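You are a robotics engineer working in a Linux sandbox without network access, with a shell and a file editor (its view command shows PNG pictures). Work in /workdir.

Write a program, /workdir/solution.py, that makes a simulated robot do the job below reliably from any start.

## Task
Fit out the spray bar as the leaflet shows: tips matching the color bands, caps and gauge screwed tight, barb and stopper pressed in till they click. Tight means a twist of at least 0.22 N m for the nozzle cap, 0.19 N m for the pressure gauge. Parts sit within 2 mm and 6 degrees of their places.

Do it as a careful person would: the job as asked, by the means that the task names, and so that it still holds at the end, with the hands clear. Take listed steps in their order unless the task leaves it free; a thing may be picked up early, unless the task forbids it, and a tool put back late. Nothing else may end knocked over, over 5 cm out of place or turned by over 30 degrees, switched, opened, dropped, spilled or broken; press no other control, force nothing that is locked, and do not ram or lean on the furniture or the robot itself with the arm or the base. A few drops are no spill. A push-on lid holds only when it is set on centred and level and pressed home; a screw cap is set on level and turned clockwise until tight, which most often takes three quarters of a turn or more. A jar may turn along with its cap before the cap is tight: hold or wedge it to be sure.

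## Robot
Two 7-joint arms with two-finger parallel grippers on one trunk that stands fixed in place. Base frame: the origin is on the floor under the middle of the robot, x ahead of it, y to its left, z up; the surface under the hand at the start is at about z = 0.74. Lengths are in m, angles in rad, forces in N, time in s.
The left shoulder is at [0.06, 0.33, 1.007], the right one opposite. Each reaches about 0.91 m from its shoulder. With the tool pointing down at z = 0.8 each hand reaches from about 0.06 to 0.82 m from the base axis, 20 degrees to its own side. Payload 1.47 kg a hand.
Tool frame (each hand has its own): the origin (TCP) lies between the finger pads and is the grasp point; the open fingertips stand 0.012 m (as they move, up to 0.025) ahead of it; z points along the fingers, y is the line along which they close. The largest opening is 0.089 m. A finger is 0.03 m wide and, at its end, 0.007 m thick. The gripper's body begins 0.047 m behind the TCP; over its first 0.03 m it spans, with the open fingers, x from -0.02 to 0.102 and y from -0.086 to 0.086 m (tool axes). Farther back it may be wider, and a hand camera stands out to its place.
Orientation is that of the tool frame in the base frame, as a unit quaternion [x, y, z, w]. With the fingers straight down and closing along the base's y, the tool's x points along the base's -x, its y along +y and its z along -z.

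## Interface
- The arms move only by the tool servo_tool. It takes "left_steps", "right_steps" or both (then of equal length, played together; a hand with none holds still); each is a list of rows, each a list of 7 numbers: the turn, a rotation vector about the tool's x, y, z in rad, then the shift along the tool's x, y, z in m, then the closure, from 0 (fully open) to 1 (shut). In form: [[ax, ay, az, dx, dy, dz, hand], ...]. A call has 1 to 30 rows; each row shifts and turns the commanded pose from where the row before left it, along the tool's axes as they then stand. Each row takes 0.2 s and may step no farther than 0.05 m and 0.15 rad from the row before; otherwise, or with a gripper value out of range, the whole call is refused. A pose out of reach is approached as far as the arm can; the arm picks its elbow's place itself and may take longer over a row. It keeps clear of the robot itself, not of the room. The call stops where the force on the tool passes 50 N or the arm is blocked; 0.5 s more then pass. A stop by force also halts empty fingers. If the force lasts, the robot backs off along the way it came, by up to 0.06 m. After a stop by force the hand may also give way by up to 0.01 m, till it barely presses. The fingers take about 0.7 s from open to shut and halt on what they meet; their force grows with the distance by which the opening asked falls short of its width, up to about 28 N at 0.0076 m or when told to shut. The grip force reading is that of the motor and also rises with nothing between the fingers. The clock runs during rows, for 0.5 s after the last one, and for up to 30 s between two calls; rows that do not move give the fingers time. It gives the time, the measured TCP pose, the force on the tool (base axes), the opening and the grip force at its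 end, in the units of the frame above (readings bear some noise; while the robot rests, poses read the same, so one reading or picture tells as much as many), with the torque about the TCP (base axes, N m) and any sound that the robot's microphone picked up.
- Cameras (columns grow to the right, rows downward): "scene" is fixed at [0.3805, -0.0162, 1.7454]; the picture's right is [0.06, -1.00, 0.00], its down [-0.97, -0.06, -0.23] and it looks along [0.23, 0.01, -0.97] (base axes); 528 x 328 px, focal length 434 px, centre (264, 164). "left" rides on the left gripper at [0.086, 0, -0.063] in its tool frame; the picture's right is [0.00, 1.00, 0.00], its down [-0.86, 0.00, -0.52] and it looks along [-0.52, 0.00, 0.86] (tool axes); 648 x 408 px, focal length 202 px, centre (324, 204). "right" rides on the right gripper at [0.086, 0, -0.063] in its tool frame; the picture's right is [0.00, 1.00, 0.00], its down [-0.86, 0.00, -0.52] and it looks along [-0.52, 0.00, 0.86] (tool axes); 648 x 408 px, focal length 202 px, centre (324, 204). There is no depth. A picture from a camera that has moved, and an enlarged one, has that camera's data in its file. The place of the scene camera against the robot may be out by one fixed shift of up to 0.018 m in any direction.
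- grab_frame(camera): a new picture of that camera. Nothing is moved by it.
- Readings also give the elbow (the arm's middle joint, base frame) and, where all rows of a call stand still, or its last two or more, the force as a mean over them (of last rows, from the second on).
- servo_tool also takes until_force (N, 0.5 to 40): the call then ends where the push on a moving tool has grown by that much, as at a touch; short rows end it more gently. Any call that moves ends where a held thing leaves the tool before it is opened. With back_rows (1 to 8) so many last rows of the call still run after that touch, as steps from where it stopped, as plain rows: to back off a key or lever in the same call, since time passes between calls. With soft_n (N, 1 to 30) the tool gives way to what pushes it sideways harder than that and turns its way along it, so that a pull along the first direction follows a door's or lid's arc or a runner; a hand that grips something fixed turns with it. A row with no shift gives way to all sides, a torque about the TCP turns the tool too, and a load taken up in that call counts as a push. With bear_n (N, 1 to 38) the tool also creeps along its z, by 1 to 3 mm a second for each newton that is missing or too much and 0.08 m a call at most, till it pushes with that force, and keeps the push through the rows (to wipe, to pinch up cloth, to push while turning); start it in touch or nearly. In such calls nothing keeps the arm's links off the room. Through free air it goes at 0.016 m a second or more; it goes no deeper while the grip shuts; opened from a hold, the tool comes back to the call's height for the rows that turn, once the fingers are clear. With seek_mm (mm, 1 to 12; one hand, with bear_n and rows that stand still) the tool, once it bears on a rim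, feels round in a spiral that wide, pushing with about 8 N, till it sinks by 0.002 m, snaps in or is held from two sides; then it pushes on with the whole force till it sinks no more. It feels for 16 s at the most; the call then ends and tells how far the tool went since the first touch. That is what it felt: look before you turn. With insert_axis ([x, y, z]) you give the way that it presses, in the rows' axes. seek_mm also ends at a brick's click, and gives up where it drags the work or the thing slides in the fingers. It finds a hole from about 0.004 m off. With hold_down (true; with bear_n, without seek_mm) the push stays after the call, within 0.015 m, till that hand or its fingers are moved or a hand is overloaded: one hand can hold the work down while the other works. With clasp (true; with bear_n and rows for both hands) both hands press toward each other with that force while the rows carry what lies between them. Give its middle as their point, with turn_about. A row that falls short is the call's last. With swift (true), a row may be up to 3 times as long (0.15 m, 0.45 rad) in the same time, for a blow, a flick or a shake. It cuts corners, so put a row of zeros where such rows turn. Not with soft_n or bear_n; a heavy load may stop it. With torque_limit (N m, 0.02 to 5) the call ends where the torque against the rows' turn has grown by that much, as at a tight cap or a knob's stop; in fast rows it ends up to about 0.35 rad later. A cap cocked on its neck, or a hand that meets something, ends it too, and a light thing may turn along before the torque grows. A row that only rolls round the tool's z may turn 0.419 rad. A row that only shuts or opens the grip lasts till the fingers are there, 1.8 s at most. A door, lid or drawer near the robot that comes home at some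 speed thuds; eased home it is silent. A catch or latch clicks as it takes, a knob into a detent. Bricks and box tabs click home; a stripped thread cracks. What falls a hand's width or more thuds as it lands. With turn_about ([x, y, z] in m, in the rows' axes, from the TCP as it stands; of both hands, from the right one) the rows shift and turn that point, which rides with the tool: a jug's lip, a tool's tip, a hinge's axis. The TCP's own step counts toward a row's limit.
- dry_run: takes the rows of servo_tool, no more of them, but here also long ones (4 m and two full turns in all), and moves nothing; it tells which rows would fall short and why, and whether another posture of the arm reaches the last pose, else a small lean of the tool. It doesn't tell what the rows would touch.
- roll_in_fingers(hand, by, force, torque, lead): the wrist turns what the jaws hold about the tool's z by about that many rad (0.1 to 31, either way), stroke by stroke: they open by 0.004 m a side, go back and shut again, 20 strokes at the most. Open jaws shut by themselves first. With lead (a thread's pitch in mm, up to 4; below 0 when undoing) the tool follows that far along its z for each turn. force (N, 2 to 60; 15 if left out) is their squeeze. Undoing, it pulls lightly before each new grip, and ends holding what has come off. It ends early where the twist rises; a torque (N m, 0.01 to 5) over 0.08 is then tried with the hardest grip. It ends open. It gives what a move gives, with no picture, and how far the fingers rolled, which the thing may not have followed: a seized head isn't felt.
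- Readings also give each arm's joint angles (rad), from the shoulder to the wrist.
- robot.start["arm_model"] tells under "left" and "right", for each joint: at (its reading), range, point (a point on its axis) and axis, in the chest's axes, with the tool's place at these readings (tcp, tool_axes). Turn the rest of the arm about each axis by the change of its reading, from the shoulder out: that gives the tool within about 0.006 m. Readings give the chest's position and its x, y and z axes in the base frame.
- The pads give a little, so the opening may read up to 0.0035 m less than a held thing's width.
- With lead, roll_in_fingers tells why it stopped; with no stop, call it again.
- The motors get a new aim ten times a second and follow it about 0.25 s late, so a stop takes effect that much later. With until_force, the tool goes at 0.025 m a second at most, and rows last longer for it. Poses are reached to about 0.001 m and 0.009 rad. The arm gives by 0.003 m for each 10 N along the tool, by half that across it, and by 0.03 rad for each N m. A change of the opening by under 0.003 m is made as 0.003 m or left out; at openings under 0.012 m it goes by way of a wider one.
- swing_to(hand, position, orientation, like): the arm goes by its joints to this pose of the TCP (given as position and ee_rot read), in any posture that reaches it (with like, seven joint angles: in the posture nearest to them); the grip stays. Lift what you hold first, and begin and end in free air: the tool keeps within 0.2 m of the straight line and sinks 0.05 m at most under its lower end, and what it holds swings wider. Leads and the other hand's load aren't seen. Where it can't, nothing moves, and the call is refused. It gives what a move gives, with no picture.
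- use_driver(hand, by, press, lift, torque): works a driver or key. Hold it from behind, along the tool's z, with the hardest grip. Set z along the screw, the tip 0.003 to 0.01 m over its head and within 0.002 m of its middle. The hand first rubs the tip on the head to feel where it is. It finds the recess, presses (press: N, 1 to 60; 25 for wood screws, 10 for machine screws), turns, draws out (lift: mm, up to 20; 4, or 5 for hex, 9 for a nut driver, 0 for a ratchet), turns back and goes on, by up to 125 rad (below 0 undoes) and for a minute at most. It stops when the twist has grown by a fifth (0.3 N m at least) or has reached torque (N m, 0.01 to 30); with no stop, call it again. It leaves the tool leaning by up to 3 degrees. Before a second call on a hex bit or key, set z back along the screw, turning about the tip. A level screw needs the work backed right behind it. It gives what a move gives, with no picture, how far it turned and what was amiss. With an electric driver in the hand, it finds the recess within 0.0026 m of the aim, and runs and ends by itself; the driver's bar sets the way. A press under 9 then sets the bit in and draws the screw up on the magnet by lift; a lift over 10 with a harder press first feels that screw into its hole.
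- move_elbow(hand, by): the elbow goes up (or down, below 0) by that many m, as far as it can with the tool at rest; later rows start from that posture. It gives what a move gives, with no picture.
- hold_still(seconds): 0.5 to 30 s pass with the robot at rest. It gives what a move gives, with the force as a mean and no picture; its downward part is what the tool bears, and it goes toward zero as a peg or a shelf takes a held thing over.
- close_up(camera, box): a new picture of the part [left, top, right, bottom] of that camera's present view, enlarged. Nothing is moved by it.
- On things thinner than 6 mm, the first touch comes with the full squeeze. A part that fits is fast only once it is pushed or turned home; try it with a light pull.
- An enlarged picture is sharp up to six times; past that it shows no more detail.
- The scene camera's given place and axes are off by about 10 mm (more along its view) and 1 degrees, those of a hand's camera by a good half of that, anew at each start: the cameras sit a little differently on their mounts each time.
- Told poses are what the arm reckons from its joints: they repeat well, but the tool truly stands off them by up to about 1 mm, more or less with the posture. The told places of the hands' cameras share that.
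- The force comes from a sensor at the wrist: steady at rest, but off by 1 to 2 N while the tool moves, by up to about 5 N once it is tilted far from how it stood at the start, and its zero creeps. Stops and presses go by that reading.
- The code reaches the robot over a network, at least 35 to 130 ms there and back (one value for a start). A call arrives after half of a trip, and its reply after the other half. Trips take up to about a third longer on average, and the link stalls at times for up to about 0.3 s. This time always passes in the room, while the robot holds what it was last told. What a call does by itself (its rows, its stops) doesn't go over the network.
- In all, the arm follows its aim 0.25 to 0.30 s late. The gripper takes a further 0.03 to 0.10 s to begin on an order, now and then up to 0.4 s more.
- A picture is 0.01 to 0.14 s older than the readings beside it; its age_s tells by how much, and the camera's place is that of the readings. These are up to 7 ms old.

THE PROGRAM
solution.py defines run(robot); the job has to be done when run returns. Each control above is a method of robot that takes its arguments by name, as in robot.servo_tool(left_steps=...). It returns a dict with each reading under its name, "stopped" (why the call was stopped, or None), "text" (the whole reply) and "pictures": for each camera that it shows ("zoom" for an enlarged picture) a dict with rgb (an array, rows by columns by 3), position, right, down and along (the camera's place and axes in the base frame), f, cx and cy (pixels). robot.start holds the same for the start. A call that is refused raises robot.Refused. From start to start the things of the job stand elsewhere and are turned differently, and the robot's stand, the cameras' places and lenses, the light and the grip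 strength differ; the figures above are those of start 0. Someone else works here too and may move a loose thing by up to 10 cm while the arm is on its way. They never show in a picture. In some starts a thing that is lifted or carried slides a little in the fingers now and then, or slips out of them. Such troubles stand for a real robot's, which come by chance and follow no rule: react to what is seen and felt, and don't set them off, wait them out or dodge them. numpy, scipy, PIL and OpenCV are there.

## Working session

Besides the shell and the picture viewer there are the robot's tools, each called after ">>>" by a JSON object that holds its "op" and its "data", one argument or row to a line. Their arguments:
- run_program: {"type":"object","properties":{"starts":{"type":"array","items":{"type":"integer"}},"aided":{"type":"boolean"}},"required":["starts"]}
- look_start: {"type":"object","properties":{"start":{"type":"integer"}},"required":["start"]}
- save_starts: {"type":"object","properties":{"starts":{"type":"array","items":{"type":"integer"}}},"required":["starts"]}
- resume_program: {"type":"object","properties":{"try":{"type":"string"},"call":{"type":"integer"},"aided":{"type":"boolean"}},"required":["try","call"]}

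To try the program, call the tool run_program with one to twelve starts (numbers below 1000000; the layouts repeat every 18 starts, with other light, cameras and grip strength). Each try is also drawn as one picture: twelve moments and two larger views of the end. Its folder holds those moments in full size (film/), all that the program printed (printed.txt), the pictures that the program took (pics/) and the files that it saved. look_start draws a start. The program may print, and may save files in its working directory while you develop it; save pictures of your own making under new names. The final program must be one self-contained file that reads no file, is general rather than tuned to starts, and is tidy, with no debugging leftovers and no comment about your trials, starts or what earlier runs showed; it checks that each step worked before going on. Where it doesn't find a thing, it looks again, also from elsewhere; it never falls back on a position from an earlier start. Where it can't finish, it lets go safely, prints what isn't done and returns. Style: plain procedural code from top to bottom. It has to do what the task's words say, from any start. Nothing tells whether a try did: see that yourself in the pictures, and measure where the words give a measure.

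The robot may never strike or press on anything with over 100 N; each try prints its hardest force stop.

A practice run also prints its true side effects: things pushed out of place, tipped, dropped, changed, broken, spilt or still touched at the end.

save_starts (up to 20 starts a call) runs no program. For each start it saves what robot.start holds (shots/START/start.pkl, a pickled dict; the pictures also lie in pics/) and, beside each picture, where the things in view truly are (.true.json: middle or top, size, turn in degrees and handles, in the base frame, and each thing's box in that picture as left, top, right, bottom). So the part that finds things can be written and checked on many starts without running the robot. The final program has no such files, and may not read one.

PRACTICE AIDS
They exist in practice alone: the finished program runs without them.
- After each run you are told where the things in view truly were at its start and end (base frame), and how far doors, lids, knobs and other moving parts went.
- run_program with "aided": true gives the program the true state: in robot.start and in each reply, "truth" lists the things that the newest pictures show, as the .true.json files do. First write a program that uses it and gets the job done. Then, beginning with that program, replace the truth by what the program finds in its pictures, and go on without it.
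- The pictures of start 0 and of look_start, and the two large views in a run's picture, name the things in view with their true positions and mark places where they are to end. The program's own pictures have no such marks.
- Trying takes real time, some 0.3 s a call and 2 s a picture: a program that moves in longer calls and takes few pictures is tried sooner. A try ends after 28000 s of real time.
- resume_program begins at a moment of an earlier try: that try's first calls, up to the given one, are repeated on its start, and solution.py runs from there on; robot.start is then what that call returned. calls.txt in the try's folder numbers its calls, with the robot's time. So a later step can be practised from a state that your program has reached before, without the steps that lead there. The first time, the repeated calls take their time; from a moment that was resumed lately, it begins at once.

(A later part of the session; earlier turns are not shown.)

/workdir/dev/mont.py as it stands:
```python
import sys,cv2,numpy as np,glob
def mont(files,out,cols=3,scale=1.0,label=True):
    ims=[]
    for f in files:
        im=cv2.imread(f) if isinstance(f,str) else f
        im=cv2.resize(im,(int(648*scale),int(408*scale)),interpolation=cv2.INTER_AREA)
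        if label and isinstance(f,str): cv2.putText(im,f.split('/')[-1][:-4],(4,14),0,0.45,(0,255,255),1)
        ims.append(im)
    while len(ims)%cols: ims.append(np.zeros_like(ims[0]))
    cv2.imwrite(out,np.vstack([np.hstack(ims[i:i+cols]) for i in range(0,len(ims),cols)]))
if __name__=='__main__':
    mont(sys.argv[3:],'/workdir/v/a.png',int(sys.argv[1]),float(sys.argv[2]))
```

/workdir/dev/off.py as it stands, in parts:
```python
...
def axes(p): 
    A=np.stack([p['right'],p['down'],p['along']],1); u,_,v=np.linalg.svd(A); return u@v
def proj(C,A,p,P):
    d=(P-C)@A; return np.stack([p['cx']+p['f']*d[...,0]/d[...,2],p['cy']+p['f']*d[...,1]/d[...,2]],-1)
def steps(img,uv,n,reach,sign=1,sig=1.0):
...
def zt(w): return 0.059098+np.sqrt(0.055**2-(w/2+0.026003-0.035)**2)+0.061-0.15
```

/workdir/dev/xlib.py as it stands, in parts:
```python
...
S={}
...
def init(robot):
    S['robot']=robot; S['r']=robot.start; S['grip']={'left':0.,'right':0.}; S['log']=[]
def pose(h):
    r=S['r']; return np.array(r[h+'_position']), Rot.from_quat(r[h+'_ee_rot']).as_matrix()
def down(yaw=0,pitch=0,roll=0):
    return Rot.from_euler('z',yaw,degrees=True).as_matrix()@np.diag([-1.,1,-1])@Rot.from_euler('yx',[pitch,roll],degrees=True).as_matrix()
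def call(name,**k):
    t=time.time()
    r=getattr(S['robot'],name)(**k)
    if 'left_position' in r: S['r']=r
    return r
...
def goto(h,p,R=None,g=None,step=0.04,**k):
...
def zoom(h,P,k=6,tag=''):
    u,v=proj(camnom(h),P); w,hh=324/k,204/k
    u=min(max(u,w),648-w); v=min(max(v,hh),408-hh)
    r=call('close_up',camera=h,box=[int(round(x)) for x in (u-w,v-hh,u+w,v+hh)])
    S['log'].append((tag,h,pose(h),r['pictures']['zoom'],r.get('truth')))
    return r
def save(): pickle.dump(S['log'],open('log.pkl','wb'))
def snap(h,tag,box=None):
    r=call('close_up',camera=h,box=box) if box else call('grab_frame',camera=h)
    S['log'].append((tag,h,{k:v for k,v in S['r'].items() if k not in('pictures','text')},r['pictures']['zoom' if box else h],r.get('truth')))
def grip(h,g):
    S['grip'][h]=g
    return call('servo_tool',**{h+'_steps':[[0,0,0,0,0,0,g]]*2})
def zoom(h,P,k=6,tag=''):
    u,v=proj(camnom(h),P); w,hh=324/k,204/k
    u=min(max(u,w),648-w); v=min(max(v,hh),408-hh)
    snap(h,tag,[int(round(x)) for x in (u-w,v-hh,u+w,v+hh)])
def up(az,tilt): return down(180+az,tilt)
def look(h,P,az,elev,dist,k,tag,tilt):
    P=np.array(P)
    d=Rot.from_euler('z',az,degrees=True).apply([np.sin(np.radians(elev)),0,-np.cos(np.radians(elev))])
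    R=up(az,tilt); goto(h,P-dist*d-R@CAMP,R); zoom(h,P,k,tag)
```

```bash
cd /workdir; cat > dev/f2.py <<'E'
import sys; sys.path.insert(0,'dev')
from off import *
L=pickle.load(open('runs/007_start9/log.pkl','rb'))
A0=np.array([[0,-0.856,-0.517],[1,0,0],[0,-0.517,0.856]]); A0=A0/np.linalg.norm(A0,axis=0); C0=np.array([.086,0,-.063])
names='padx padz plx plz ply ribx riby y0'.split()
g0=np.array([15,1.,16,0,6.,8,11,0.])
def contour(g,w):
    padx,padz,plx,plz,ply,ribx,riby,y0=g*1e-3; z=zt(w); P=[];N=[];T=[]
    for s in (-1,1):
        y=w/2
        for t in np.linspace(-.010,.010,14): P.append([t,s*(y+y0),z-padz]); T.append([1,0,0]); N.append([0,-s,0])
        for t in np.linspace(.005,.030,14): P.append([-padx,s*(y+y0),z-t]); T.append([0,0,1]); N.append([0,-s,0])
        for t in np.linspace(.005,.018,12): P.append([plx,s*(y+ply),z-t]); T.append([0,0,1]); N.append([0,s,0])
        for t in np.linspace(.0025,.0052,5): P.append([plx-.0009,s*(y+t),z-plz-.0009]); T.append([0,1,0]); N.append([0,0,1])
    return np.array(P),np.array(T,float),np.array(N,float)
def cam(x): return C0+x[:3]*1e-3, Rot.from_rotvec(np.radians(x[3:6])).as_matrix()@A0
V=[(l[3],l[2]['left_gripper_width']) for l in L[:12]]
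x=np.r_[np.zeros(6),g0]
for reach in (40,25,12,6,4,3,3):
    obs=[]
    for p,w in V:
        C,A=cam(x); P,T,N=contour(x[6:],w); uv=proj(C,A,p,P); t=proj(C,A,p,P+T*1e-4)-uv; n=np.c_[t[:,1],-t[:,0]]; n/=np.linalg.norm(n,axis=1)[:,None]
        n*=np.sign(((proj(C,A,p,P+N*1e-4)-uv)*n).sum(1))[:,None]
        img=p['rgb'][...,2].astype('f4')
        off,st=steps(img,uv,n,reach)
        ok=(st>12)&(w>0.005)
        obs.append((ok,uv+n*off[:,None],n))
    def res(x):
        C,A=cam(x)
        return np.concatenate([((proj(C,A,p,contour(x[6:],w)[0])-t)*n).sum(1)[ok] for (p,w),(ok,t,n) in zip(V,obs)]+[(x[6:]-g0)*np.array([.1,.1,.1,100,.1,.1,.1,.1])*(30 if reach>10 else 1)])
    r=least_squares(res,x,loss='soft_l1',f_scale=0.3); x=r.x
    print(reach,x.round(2),len(r.fun),np.median(abs(r.fun)).round(3))
print(np.sqrt(np.diag(np.linalg.inv(r.jac.T@r.jac)))*0.3)
ims=[]
for (p,w),(ok,t,n) in list(zip(V,obs)):
    im=cv2.resize(p['rgb'][...,::-1],None,fx=2,fy=2); C,A=cam(x)
    for q,o in zip(proj(C,A,p,contour(x[6:],w)[0]),ok): cv2.circle(im,tuple((q*2).astype(int)),2,(0,255,0) if o else (0,0,255),-1)
    ims.append(im)
from mont import mont
mont([ims[i] for i in (0,1,4,7)],'v/a.png',2,1)
pickle.dump(x,open('dev/fing9.pkl','wb'))
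E
python3 dev/f2.py
```

```text
40 [-1.05  0.38 -1.97  0.31  0.68 -0.23 14.7   0.73 15.67  0.    6.79  8.   11.   -0.07] 631 0.233
25 [-0.68  0.37 -1.52  0.31  0.36 -0.22 14.7   0.75 15.72  0.    6.76  8.   11.   -0.07] 669 0.257
12 [-0.67  0.37 -1.5   0.31  0.34 -0.22 14.71  0.74 15.71  0.    6.75  8.   11.   -0.07] 676 0.26
6 [-0.67  0.37 -1.49  0.31  0.34 -0.22 14.7   0.74 15.71  0.    6.75  8.   11.   -0.07] 678 0.256
4 [-0.67  0.37 -1.49  0.31  0.34 -0.22 14.71  0.74 15.7   0.    6.75  8.   11.   -0.07] 680 0.259
3 [-0.65  0.37 -1.48  0.31  0.33 -0.22 14.7   0.75 15.71  0.    6.76  8.   11.   -0.07] 679 0.257
3 [-0.66  0.37 -1.48  0.31  0.33 -0.22 14.7   0.75 15.7   0.    6.76  8.   11.   -0.07] 679 0.259
[2.138  0.0404 0.1117 0.0154 0.0613 0.014  2.137  0.0395 2.137  0.003  0.0117 3.     3.     0.0058]
```

View /workdir/v/a.png

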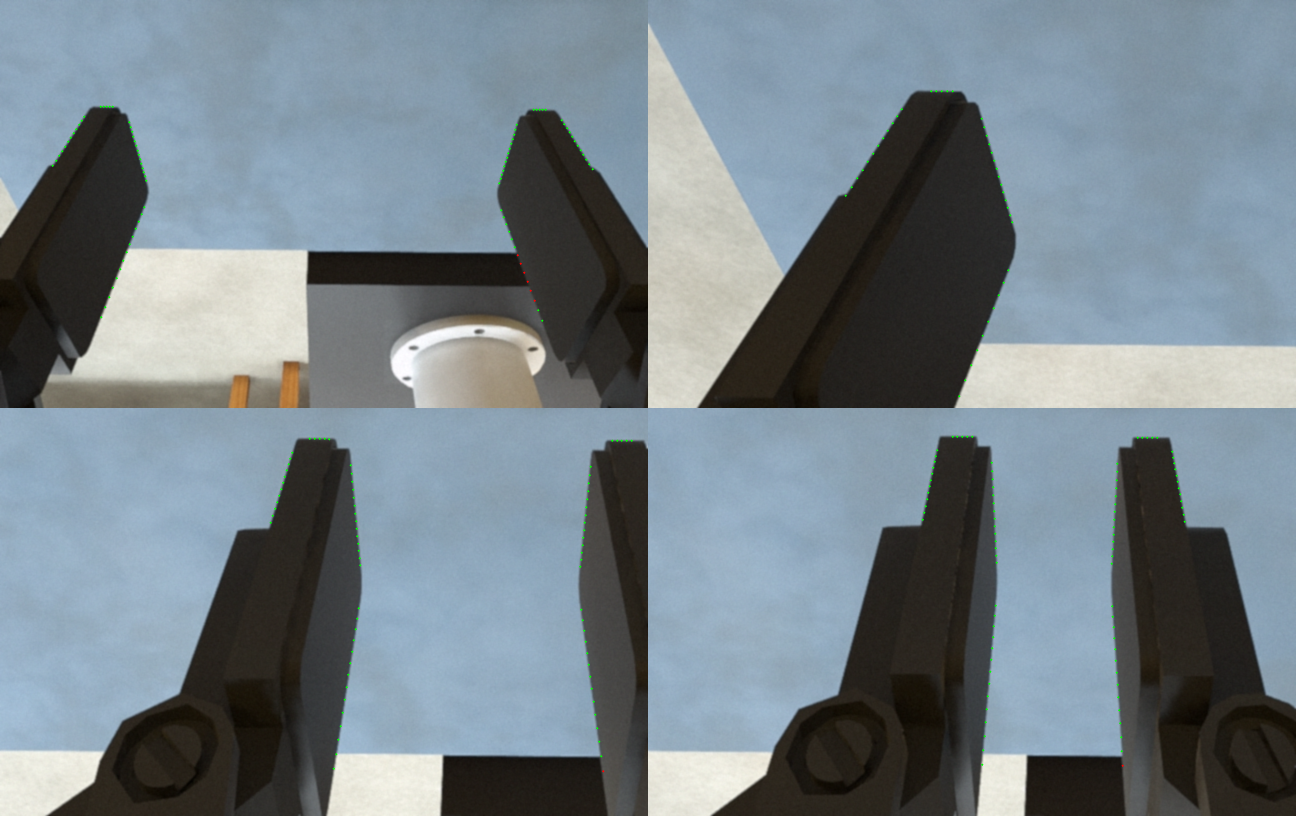

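```bash
cd /workdir; cat > dev/f3.py <<'E'
import sys; sys.path.insert(0,'dev')
from off import *
L=pickle.load(open('runs/007_start9/log.pkl','rb'))
A0=np.array([[0,-0.856,-0.517],[1,0,0],[0,-0.517,0.856]]); A0=A0/np.linalg.norm(A0,axis=0); C0=np.array([.086,0,-.063])
xf=pickle.load(open('dev/fing9.pkl','rb'))[:6]
def cam(l,x,mode=0):
    h=l[1]; R=Rot.from_quat(l[2][h+'_ee_rot']).as_matrix(); p=np.array(l[2][h+'_position'])
    if mode: R=axes(l[3])@A0.T; p=l[3]['position']-R@C0
    return p+R@(C0+x[:3]*1e-3), R@Rot.from_rotvec(np.radians(x[3:6])).as_matrix()@A0
def side(l,P,w=0.02,h0=-0.03,h1=0.01,res=1e-4,ax=None):
    C,A=cam(l,xf); d=P-C
    ax=np.array([0,0,1.]) if ax is None else ax
    e=np.cross(d,ax); e/=np.linalg.norm(e)
    X,H=np.meshgrid(np.arange(-w,w,res),np.arange(h1,h0,-res))
    uv=proj(C,A,l[3],P+X[...,None]*e+H[...,None]*ax)-.5
    return cv2.remap(l[3]['rgb'][...,::-1].copy(),uv[...,0].astype('f4'),uv[...,1].astype('f4'),cv2.INTER_CUBIC)
def tri(obs):
    M=np.zeros((3,3));b=np.zeros(3)
    for i,(u,v) in obs:
        C,A=cam(L[i],xf);p=L[i][3]; d=A@[(u-p['cx'])/p['f'],(v-p['cy'])/p['f'],1]; d/=np.linalg.norm(d); Q=np.eye(3)-np.outer(d,d); M+=Q;b+=Q@C
    return np.linalg.solve(M,b)
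k=1/0.6
Y=tri([(12,(318*k,73*k)),(13,((716-388)*k,63*k)),(15,((1482-1164)*k,167*k))])
G=tri([(12,(62*k,163*k)),(13,((437-388)*k,118*k)),(15,((1230-1164)*k,38*k))])
GP=tri([(20,((1867-1552)*k,77*k)),(21,(324*k,(333-244)*k)),(23,((1090-776)*k,(428-244)*k))])
IN=tri([(20,((1632-1552)*k,161*k)),(21,(64*k,(392-244)*k)),(23,((863-776)*k,(311-244)*k))])
if __name__=='__main__':
    print(Y,G,GP,IN)
    cv2.imwrite('v/a.png',np.vstack([np.hstack([cv2.resize(L[i][3]['rgb'][y:y+200,x:x+220,::-1],None,fx=2.3,fy=2.3,interpolation=cv2.INTER_CUBIC) for i,x,y in r]) for r in (((12,420,20),(15,420,180),(13,428,20)),((20,420,20),(23,30,20),(21,428,60)))]))
E
python3 dev/f3.py
```

```text
[ 0.7001 -0.0354  0.8183] [0.6992 0.0372 0.8203] [0.7    0.1143 0.8008] [0.7001 0.1841 0.801 ]
```

View /workdir/v/a.png

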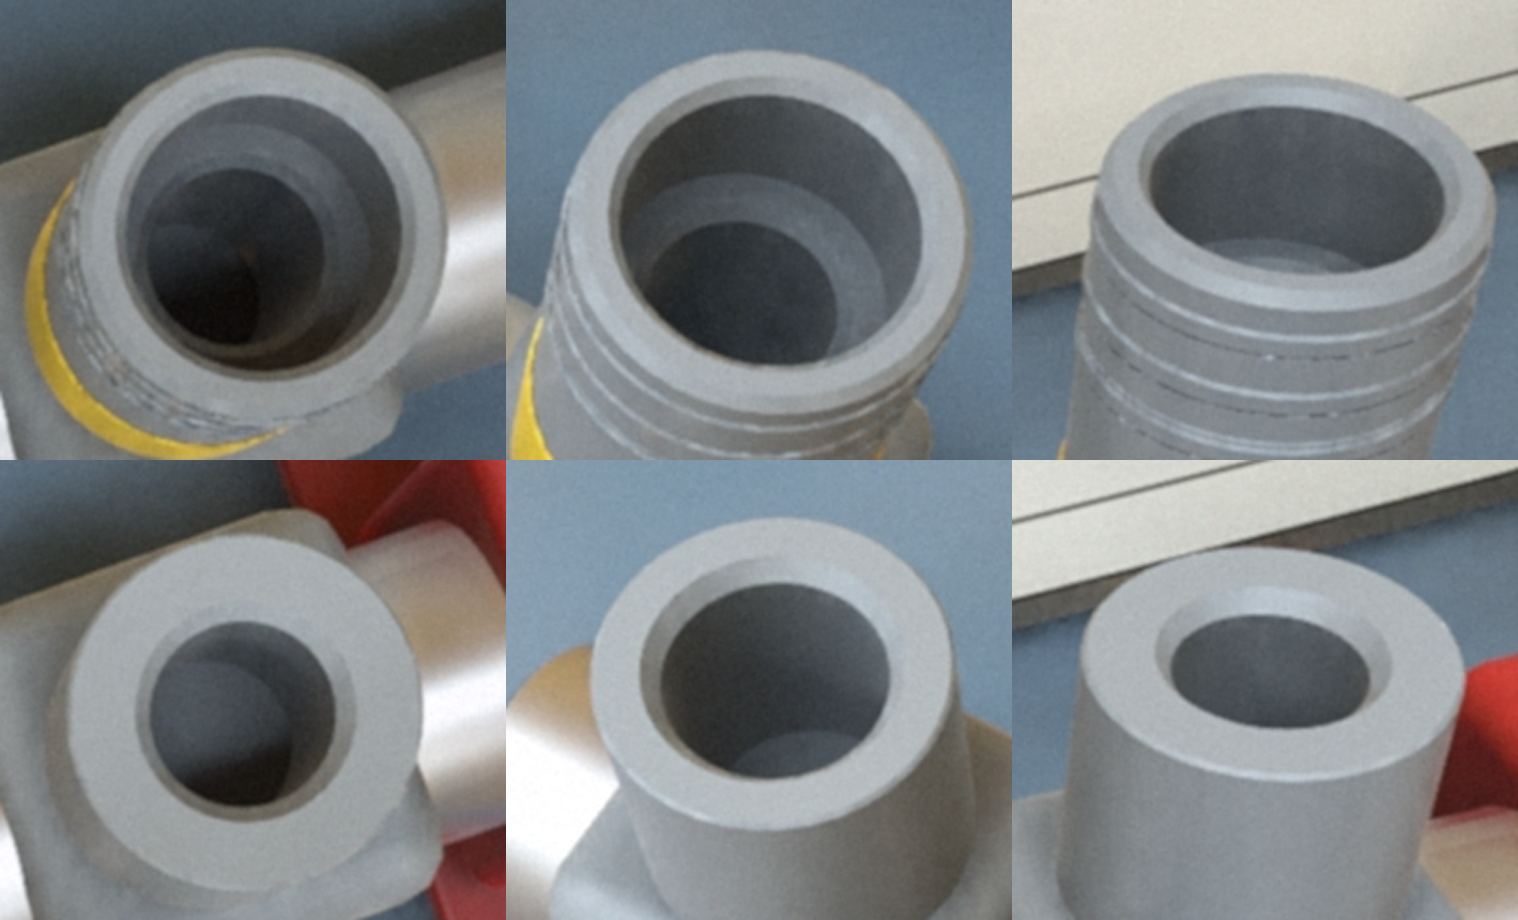

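```bash
cd /workdir; cat > dev/f4.py <<'E'
import sys; sys.path.insert(0,'dev')
from f3 import *
th=np.linspace(0,2*np.pi,90,endpoint=False); U=np.c_[np.cos(th),np.sin(th),0*th]
ports={'Y':(Y-[0,0,.0005],.0102),'G':(G-[0,0,.002],.0102),'GP':(GP-[0,0,.001],.0065),'IN':(IN-[0,0,.001],.008)}
keys=list(ports); views=list(range(12,28))
for mode in (0,1):
  x=np.r_[xf,np.concatenate([np.r_[ports[k][0],ports[k][1]]*1e3 for k in keys])]
  for reach in (14,8,5,4):
    obs=[]
    for i in views:
        C,A=cam(L[i],x,mode); p=L[i][3]; img=p['rgb'].astype('f4').mean(2)
        for j,k in enumerate(keys):
            q=x[6+4*j:10+4*j]*1e-3; P=q[:3]+q[3]*U; uv=proj(C,A,p,P); t=np.roll(uv,-1,0)-np.roll(uv,1,0); n=np.c_[t[:,1],-t[:,0]]; n/=np.linalg.norm(n,axis=1)[:,None]; n*=np.sign(((uv-uv.mean(0))*n).sum(1))[:,None]
            d=(C-P)/np.linalg.norm(C-P,axis=1)[:,None]
            off,st=steps(img,uv,n,reach); ok=(st>4)&(d[:,2]-(d*U).sum(1)*1.2>0.1)
            if ok.sum()>30: obs.append((i,j,ok,uv+n*off[:,None],n))
    def res(x):
        out=[]
        for i,j,ok,t,n in obs:
            C,A=cam(L[i],x,mode); q=x[6+4*j:10+4*j]*1e-3
            out.append(((proj(C,A,L[i][3],q[:3]+q[3]*U)-t)*n).sum(1)[ok])
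        return np.concatenate(out+[(x[:6]-xf)*(50 if reach>6 else 0.01)])
    r=least_squares(res,x,loss='soft_l1',f_scale=1); x=r.x
  print(mode,len(obs),np.median(abs(r.fun)).round(2),x[:6].round(2),xf.round(2)); print(x[6:].reshape(-1,4).round(2))
  # per view, camera as the fingers gave it
  if mode==0:
   for i,j,ok,t,n in obs:
    C,A=cam(L[i],xf,mode); q=x[6+4*j:10+4*j]*1e-3
    rr=least_squares(lambda d:((proj(C,A,L[i][3],q[:3]+d*1e-3+q[3]*U)-t)*n).sum(1)[ok],np.zeros(3),loss='soft_l1',f_scale=.5)
    print(i,keys[j],rr.x.round(2),np.median(abs(rr.fun)).round(2),end=' | ')
   print()
def grid(im):
    for k in range(0,im.shape[0],50): cv2.line(im,(0,k),(12 if k%100 else 25,k),(255,255,255),1)
    for k in range(0,im.shape[1],50): cv2.line(im,(k,0),(k,12 if k%100 else 25),(255,255,255),1)
    return im
S_=tri([(28,(200/.6,114/.6)),(29,((1358-1164)/.6,(563-488)/.6))]); print(S_)
ims=[side(L[29],np.array([S_[0],S_[1],.74]),0.015,-.01,.04),side(L[35],np.array([.536,.361,.74]),.015,-.01,.04),side(L[38],np.array([.418,.033,.74]),.02,-.01,.04),side(L[13],Y,.02,-.045,.005),side(L[21],GP,.02,-.04,.01)]
a=np.radians(-22+180)
cv2.imwrite('v/a.png',np.hstack([grid(i[:500]) for i in ims]))
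E
python3 dev/f4.py
```

```text
0 24 0.95 [-0.24  2.11 -2.54  0.76  0.44 -0.13] [-0.66  0.37 -1.48  0.31  0.33 -0.22]
[[700.02 -36.36 819.42   9.82]
 [700.04  38.58 819.64   9.78]
 [700.13 113.69 800.81   6.85]
 [700.12 183.9  800.67   8.22]]
12 Y [-0.16  1.16  1.4 ] 0.83 | 12 G [ 0.34  0.68 -2.05] 0.15 | 13 Y [ 1.48 -0.95 -1.81] 0.09 | 13 G [ 1.13 -0.04 -1.7 ] 0.06 | 15 Y [ 0.52  0.61 -2.07] 0.24 | 15 G [ 0.46  1.07 -2.22] 0.09 | 16 G [ 0.01  0.15 -1.83] 0.17 | 16 GP [ 0.15  0.58 -2.48] 0.08 | 17 G [-6.9   5.96  3.94] 0.37 | 17 GP [-1.95  0.97  1.36] 0.77 | 19 G [ 0.08  0.03 -0.98] 0.51 | 19 GP [ 0.65  0.17 -1.37] 0.35 | 20 GP [ 0.12  0.1  -2.16] 0.08 | 20 IN [ 0.15  0.3  -1.25] 0.07 | 21 GP [ 0.9  -0.2  -1.19] 0.06 | 21 IN [ 0.59  0.02 -0.71] 0.08 | 22 GP [ 0.33 -0.69 -2.81] 0.1 | 22 IN [ 0.2   0.29 -1.66] 0.06 | 23 GP [ 0.26  0.52 -2.43] 0.09 | 23 IN [ 0.13  0.41 -1.81] 0.07 | 24 IN [-0.29  0.35 -1.21] 0.09 | 25 IN [ 0.38  0.13 -1.02] 0.08 | 26 IN [ 0.3   0.95 -0.24] 0.08 | 27 IN [ 0.5   1.   -1.43] 0.16 | 
1 25 1.07 [ 0.12  1.1  -2.86  0.62  0.38 -0.33] [-0.66  0.37 -1.48  0.31  0.33 -0.22]
[[699.54 -35.94 819.52   9.84]
 [699.79  39.3  819.03   9.85]
 [699.87 114.51 800.43   6.86]
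 [699.83 184.63 800.23   8.25]]
[0.4807 0.099  0.765 ]
```

View /workdir/v/a.png

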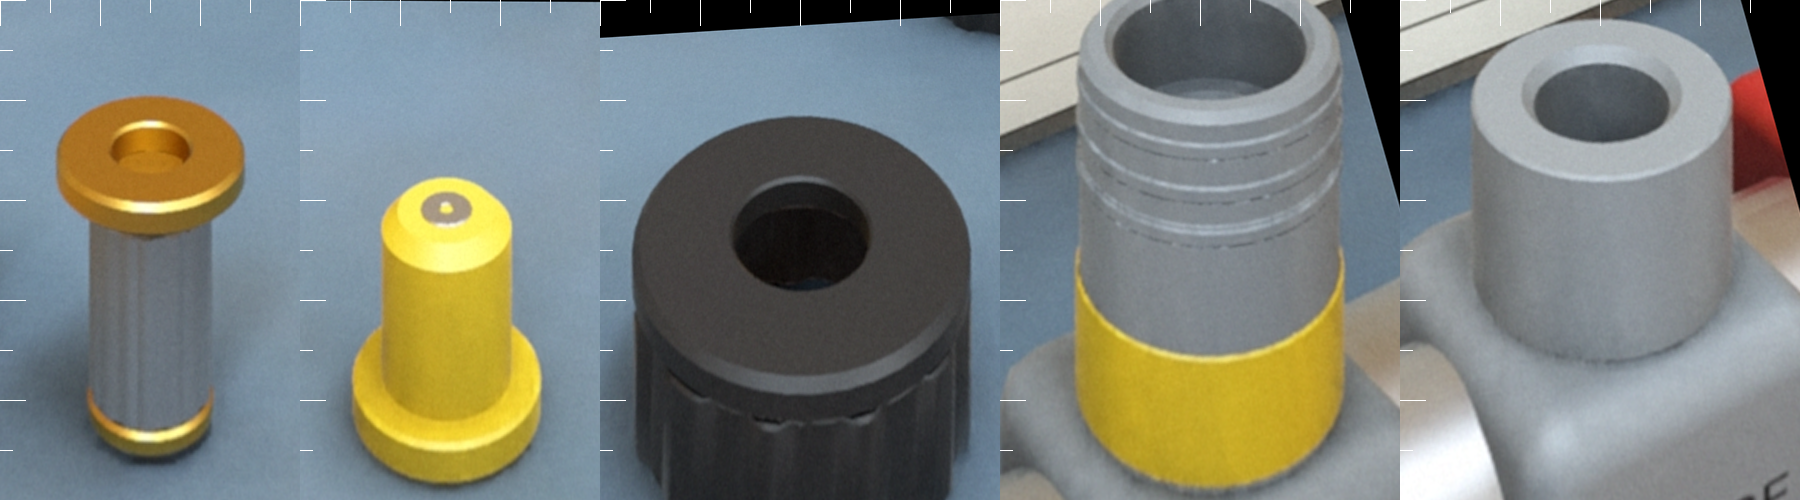

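```bash
cd /workdir; cat > dev/e6.py <<'E'
import builtins
def zt(w): return 0.059098+np.sqrt(0.055**2-(w/2+0.026003-0.035)**2)+0.061-0.15
def run(robot):
    init(robot)
    global print
    pr=builtins.print
    print=lambda *a,**k: None
    seen=set()
    def truths(r):
        for t in r.get('truth') or []:
            if t['name'] not in seen:
                seen.add(t['name'])
                if not any(k in t['name'] for k in ('tip','cap')): pr(t)
    goto('left',[0.3,0.5,1.05],down())
    goto('right',[0.40,-0.35,0.98],down(-90,0)); goto('right',[0.45,-0.45,0.88],up(0,20))
    for g in (0,0.62):
        grip('right',g); snap('right','fing',[180,200,468,380])
    grip('right',0)
    call('close_up',camera='scene',box=[0,0,40,25]); call('close_up',camera='left',box=[0,0,40,25])
    for P,tag in (([0.598,-0.012,0.75],'stopper'),([0.425,-0.257,0.76],'gauge'),([0.70,-0.256,0.80],'end'),([0.70,-0.15,0.77],'stand')):
        goto('right',np.array(P)*[1,1,0]+[-0.08,0,0.93],up(0,30))
        for az,elev,tilt in ((20,3,25),(0,62,85),(60,50,65)):
            if tag!='stopper' or elev<60: look('right',P,az,elev,0.25,6 if tag!='stand' else 2.5,tag,tilt); truths(call('hold_still',seconds=0.5))
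    goto('right',[0.55,-0.15,1.0],up(0,30)); snap('right','over'); snap('right','over',[162,60,486,264])
    goto('right',[0.45,-0.12,0.95],up(30,60)); snap('right','over')
    goto('right',[0.45,-0.22,0.90],up(0,0)); grip('right',0.75)
    for tilt in (0,15,30,45,60,-15,-30):
        R=up(0,tilt); w=S['r']['right_gripper_width']
        tip=R@[-0.015*np.sign(tilt),0,zt(w)]
        goto('right',np.array([0.50,-0.19,0.78])-tip,R); goto('right',np.array([0.50,-0.19,0.746])-tip,R)
        f0=np.array(call('hold_still',seconds=0.5)['right_wrist_force'])
        r=goto('right',np.array([0.50,-0.19,0.730])-tip,R,step=0.002,until_force=3)
        o=[]
        for k in range(4):
            r=call('hold_still',seconds=0.5); p,Rm=pose('right')
            o.append((round(((p+Rm@[-0.015*np.sign(tilt),0,zt(w)])[2]-0.74)*1000,1),round(r['right_wrist_force'][2]-f0[2],1)))
            if k==1: zoom('right',[0.546,-0.047,0.765],6,'touch%d'%tilt)
            call('servo_tool',right_steps=[[0,0,0,*(Rm.T@[0,0,-0.001]),0.75]])
        pr(tilt,w,[(float(a),float(b)) for a,b in o])
        goto('right',np.array([0.50,-0.19,0.78])-tip,R)
    # the left gripper seen from two sides
    goto('right',[0.45,-0.25,1.0],up(90,0)); goto('right',[0.45,-0.13,0.93],up(90,115))
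    for az in (-180,-90):
        goto('left',[0.45,0.15,0.90],up(az,0)); snap('right','body')
    save()
E
cat dev/xlib.py dev/e6.py > solution.py
```

```text
(no output)
```

>>> {"op": "run_program", "data": {
  "starts": [9],
  "aided": true
}}

```text
start 9: the program ran to its end; ended at 182 s after 158 calls; force stops 1, the hardest at 96 N; side effects: none; picture: runs/008_start9/film.png
truly, at the start (base frame, m): tip strainer middle [0.546, -0.047, 0.753], turned 143.0 degrees; tip gasket middle [0.59, 0.27, 0.757], turned -90.0 degrees; green spray tip middle [0.619, -0.069, 0.75], turned 53.0 degrees; tip strainer middle [0.48, 0.1, 0.753], turned -104.0 degrees; tip gasket middle [0.59, 0.22, 0.757], turned -90.0 degrees; yellow spray tip middle [0.536, 0.361, 0.75], turned -79.0 degrees; tip strainer middle [0.627, -0.206, 0.753], turned 100.0 degrees; tip gasket middle [0.588, 0.157, 0.753], turned -78.0 degrees; blue spray tip middle [0.4, -0.357, 0.75], turned -108.0 degrees; tip strainer middle [0.624, 0.356, 0.753], turned -111.0 degrees; tip gasket middle [0.59, 0.12, 0.757], turned -90.0 degrees; red spray tip middle [0.431, -0.307, 0.75], turned 128.0 degrees; nozzle cap middle [0.793, 0.169, 0.749], turned -136.0 degrees; nozzle cap middle [0.418, 0.033, 0.749], turned -7.0 degrees; nozzle cap middle [0.754, -0.299, 0.749], turned -146.0 degrees; nozzle cap middle [0.431, -0.044, 0.749], turned 32.0 degrees
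truly, at the end (base frame, m): tip strainer middle [0.546, -0.047, 0.753], turned 143.0 degrees; tip gasket middle [0.59, 0.27, 0.757], turned -90.0 degrees; green spray tip middle [0.619, -0.069, 0.75], turned 53.0 degrees; tip strainer middle [0.48, 0.1, 0.753], turned -104.0 degrees; tip gasket middle [0.59, 0.22, 0.757], turned -90.0 degrees; yellow spray tip middle [0.536, 0.361, 0.75], turned -79.0 degrees; tip strainer middle [0.627, -0.206, 0.753], turned 100.0 degrees; tip gasket middle [0.588, 0.157, 0.753], turned -78.0 degrees; tip strainer middle [0.624, 0.356, 0.753], turned -111.0 degrees; tip gasket middle [0.59, 0.12, 0.757], turned -90.0 degrees; red spray tip middle [0.431, -0.307, 0.75], turned 128.0 degrees; nozzle cap middle [0.793, 0.169, 0.749], turned -136.0 degrees; nozzle cap middle [0.418, 0.033, 0.749], turned -7.0 degrees; nozzle cap middle [0.754, -0.299, 0.749], turned -146.0 degrees; nozzle cap middle [0.431, -0.044, 0.749], turned 32.0 degrees; hose barb middle [0.377, -0.122, 0.752], turned 22.0 degrees
0 0.0223 [(14.4, -15.1), (14.3, -13.4), (14.3, -12.4), (13.5, -10.6)]
15 0.0223 [(15.8, -2.7), (15.8, -0.4), (15.7, 2.0), (15.8, 4.4)]
30 0.0223 [(13.4, -16.8), (13.4, -16.1), (13.3, -14.5), (12.5, -13.1)]
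45 0.0223 [(16.0, -16.8), (15.9, -14.7), (15.3, -12.3), (15.3, -10.2)]
60 0.0223 [(20.2, -0.1), (19.1, -0.3), (18.2, -0.2), (18.2, -0.2)]
-15 0.0223 [(7.6, -4.4), (7.6, -2.0), (7.4, -0.1), (6.8, 2.0)]
-30 0.0223 [(12.5, -13.2), (12.5, -10.3), (12.5, -8.5), (12.3, -5.8)]
```

```bash
cd /workdir; d=$(ls -d runs/* | tail -1); echo $d; python3 - <<E
import sys,glob,cv2,pickle,numpy as np
sys.path.insert(0,'dev')
from mont import mont
L=pickle.load(open('$d/log.pkl','rb'))
print([(i,l[0]) for i,l in enumerate(L)])
ims=[l[3]['rgb'][...,::-1].copy() for l in L]
mont(ims[2:16]+ims[-2:],'v/b.png',4,0.7)
E
```

```text
runs/008_start9
[(0, 'fing'), (1, 'fing'), (2, 'stopper'), (3, 'stopper'), (4, 'gauge'), (5, 'gauge'), (6, 'gauge'), (7, 'end'), (8, 'end'), (9, 'end'), (10, 'stand'), (11, 'stand'), (12, 'stand'), (13, 'over'), (14, 'over'), (15, 'over'), (16, 'touch0'), (17, 'touch15'), (18, 'touch30'), (19, 'touch45'), (20, 'touch60'), (21, 'touch-15'), (22, 'touch-30'), (23, 'body'), (24, 'body')]
```

View /workdir/v/b.png

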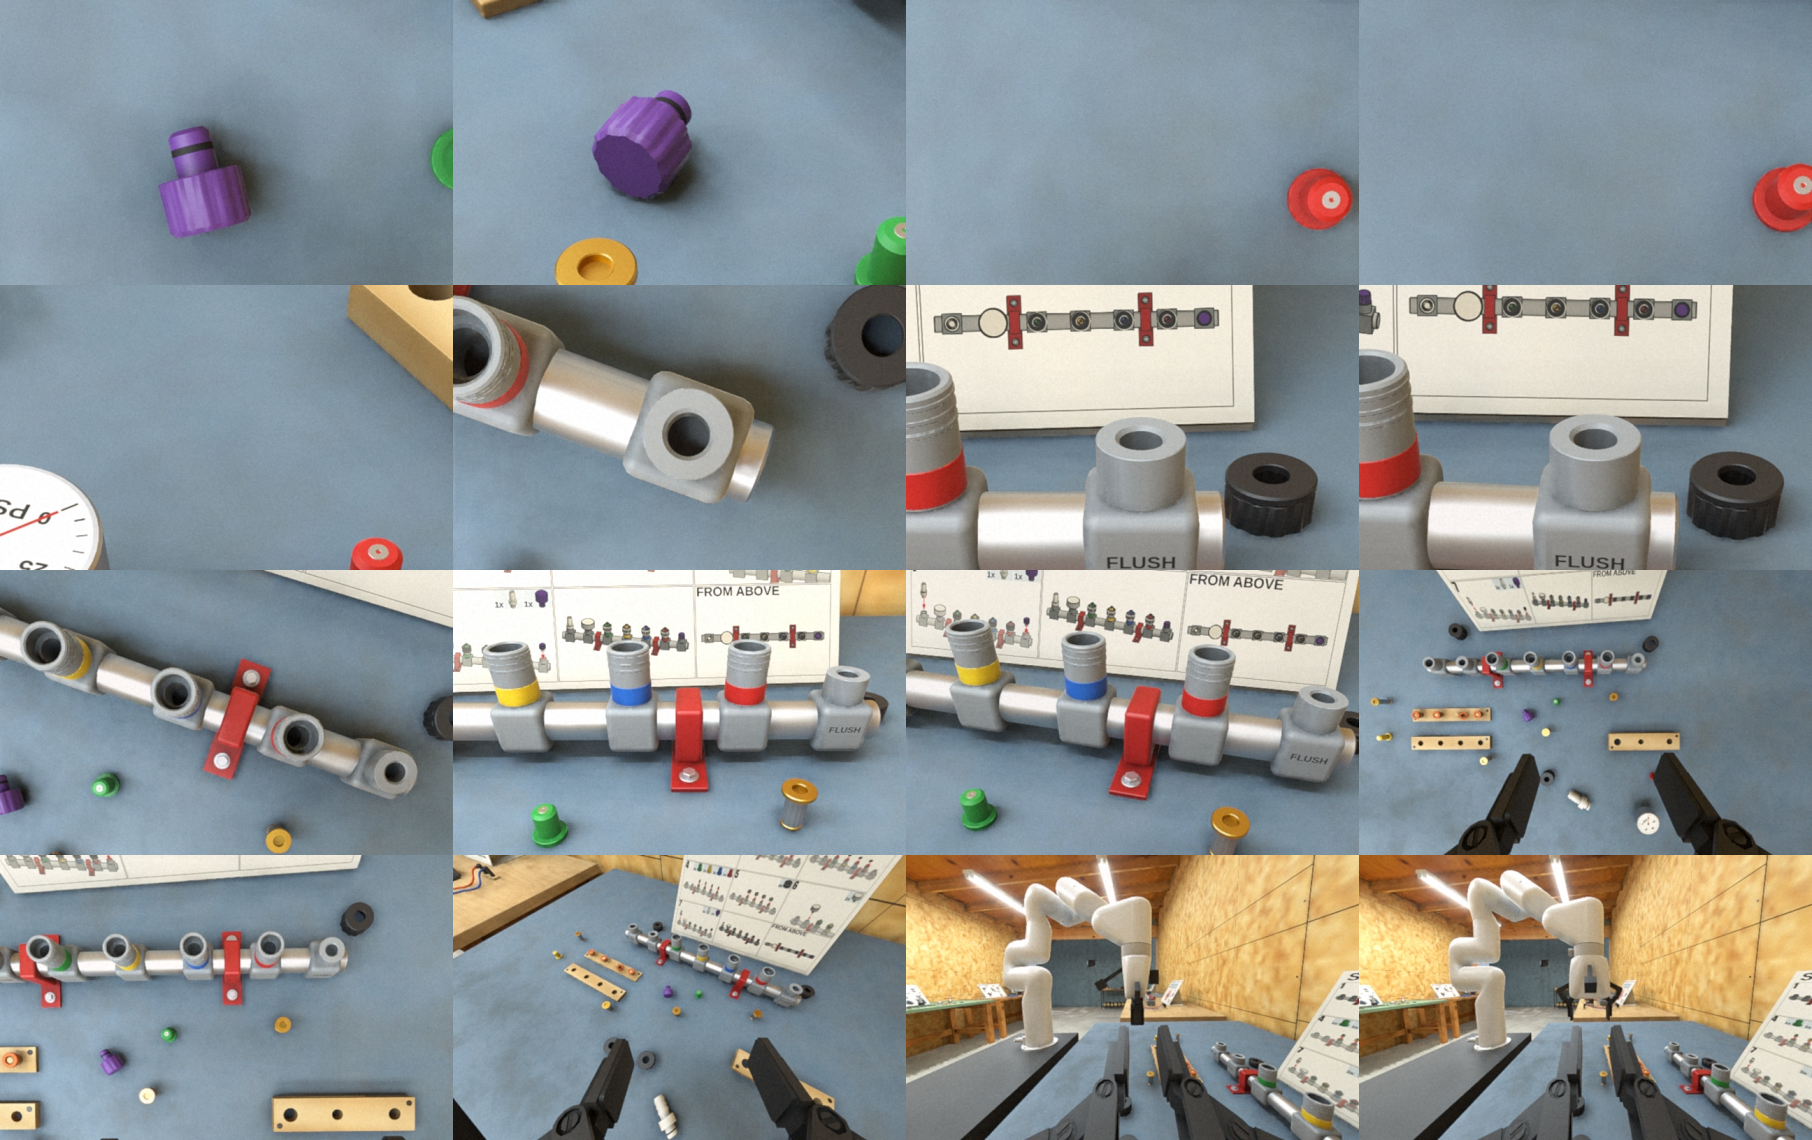

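```bash
cd /workdir; mkdir -p dev/src; cat > dev/g1.py <<'E'
import sys; sys.path.insert(0,'dev')
from off import *
from f3 import A0,C0,cam,xf,L as L7
L8=pickle.load(open('runs/008_start9/log.pkl','rb'))
def contour(w):
    padx,padz,plx,ply=np.array([14.7,.75,15.7,6.76])*1e-3; z=zt(w); P=[];N=[];T=[]
    for s in (-1,1):
        y=w/2
        for t in np.linspace(-.010,.010,14): P.append([t,s*y,z-padz]); T.append([1,0,0]); N.append([0,-s,0])
        for t in np.linspace(.005,.030,14): P.append([-padx,s*y,z-t]); T.append([0,0,1]); N.append([0,-s,0])
        for t in np.linspace(.005,.018,12): P.append([plx,s*(y+ply),z-t]); T.append([0,0,1]); N.append([0,s,0])
        for t in np.linspace(.0025,.0052,5): P.append([plx-.0009,s*(y+t),z-.0009]); T.append([0,1,0]); N.append([0,0,1])
    return np.array(P),np.array(T,float),np.array(N,float)
def cm(x): return C0+x[:3]*1e-3, Rot.from_rotvec(np.radians(x[3:6])).as_matrix()@A0
def cal(V):
  x=np.zeros(6)
  for reach in (40,25,12,6,3):
    obs=[]
    for p,w in V:
        C,A=cm(x); P,T,N=contour(w); uv=proj(C,A,p,P); t=proj(C,A,p,P+T*1e-4)-uv; n=np.c_[t[:,1],-t[:,0]]; n/=np.linalg.norm(n,axis=1)[:,None]
        n*=np.sign(((proj(C,A,p,P+N*1e-4)-uv)*n).sum(1))[:,None]
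        off,st=steps(p['rgb'][...,2].astype('f4'),uv,n,reach); obs.append((st>12,uv+n*off[:,None],n,P))
    r=least_squares(lambda x:np.concatenate([((proj(*cm(x),p,P)-t)*n).sum(1)[ok] for (p,w),(ok,t,n,P) in zip(V,obs)]),x,loss='soft_l1',f_scale=.3); x=r.x
  return x,np.median(abs(r.fun))
xr,e=cal([(l[3],l[2]['right_gripper_width']) for l in L8[:2]])
def plane(l,O,e1,e2,w,h,res):
    C,A=cam(l,xr if l[1]=='right' else xf)
    X,H=np.meshgrid(np.arange(-w,w,res),np.arange(h,-h,-res))
    uv=proj(C,A,l[3],np.array(O)+X[...,None]*np.array(e1)+H[...,None]*np.array(e2))-.5
    im=cv2.remap(l[3]['rgb'][...,::-1].copy(),uv[...,0].astype('f4'),uv[...,1].astype('f4'),cv2.INTER_CUBIC)
    st=50; ov=im.copy()
    for k in range(-20,21):
        c=(0,0,255) if k==0 else (0,255,255)
        cv2.line(ov,(int(w/res)+k*st,0),(int(w/res)+k*st,9999),c,1); cv2.line(ov,(0,int(h/res)+k*st),(9999,int(h/res)+k*st),c,1)
    return cv2.addWeighted(im,.75,ov,.25,0)
def pad(ims):
    W=max(i.shape[1] for i in ims); return np.vstack([np.pad(i,((0,4),(0,W-i.shape[1]),(0,0))) for i in ims])
if __name__=='__main__':
    print(xr,e,cal([(L7[i][3],L7[i][2]['left_gripper_width']) for i in (0,3)]))
    a=np.radians(-8-20); u=np.array([np.sin(a),-np.cos(a),0]); v=np.cross([0,0,1],u)
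    b=np.radians(20+14); u2=np.array([np.cos(b),np.sin(b),0])
    r1=np.hstack([plane(L7[40],[.377,-.122,.752],u,v,.035,.0175,1e-4),plane(L8[2],[.588,-.008,.752],u2,np.cross([0,0,1],u2),.025,.0175,1e-4)])
    r2=np.hstack([plane(L8[11],[.70,-.186,.79],[0,-1,0],[0,0,1],.1,.05,1/3000),plane(L8[10],[.70,-.186,.76],[0,-1,0],[1,0,0],.1,.05,1/3000)])
    r3=np.hstack([plane(L8[23],[.45,.15,.99],[1,0,0],[0,0,1],.125,.125,5e-4),plane(L8[24],[.45,.15,.99],[1,0,0],[0,0,1],.125,.125,5e-4),plane(L8[13],[.55,.19,.748],[1,0,0],[0,1,0],.075,.125,5e-4)])
    cv2.imwrite('v/a.png',pad([r1,r2,r3]))
E
python3 dev/g1.py
```

```text
[ 2.4117 -7.423   5.7657  0.0144  0.1983  0.7099] 0.1977570737782728 (array([-0.9469,  0.2989, -2.0227,  0.2857,  0.6716, -0.248 ]), np.float64(0.1949031017283731))
```

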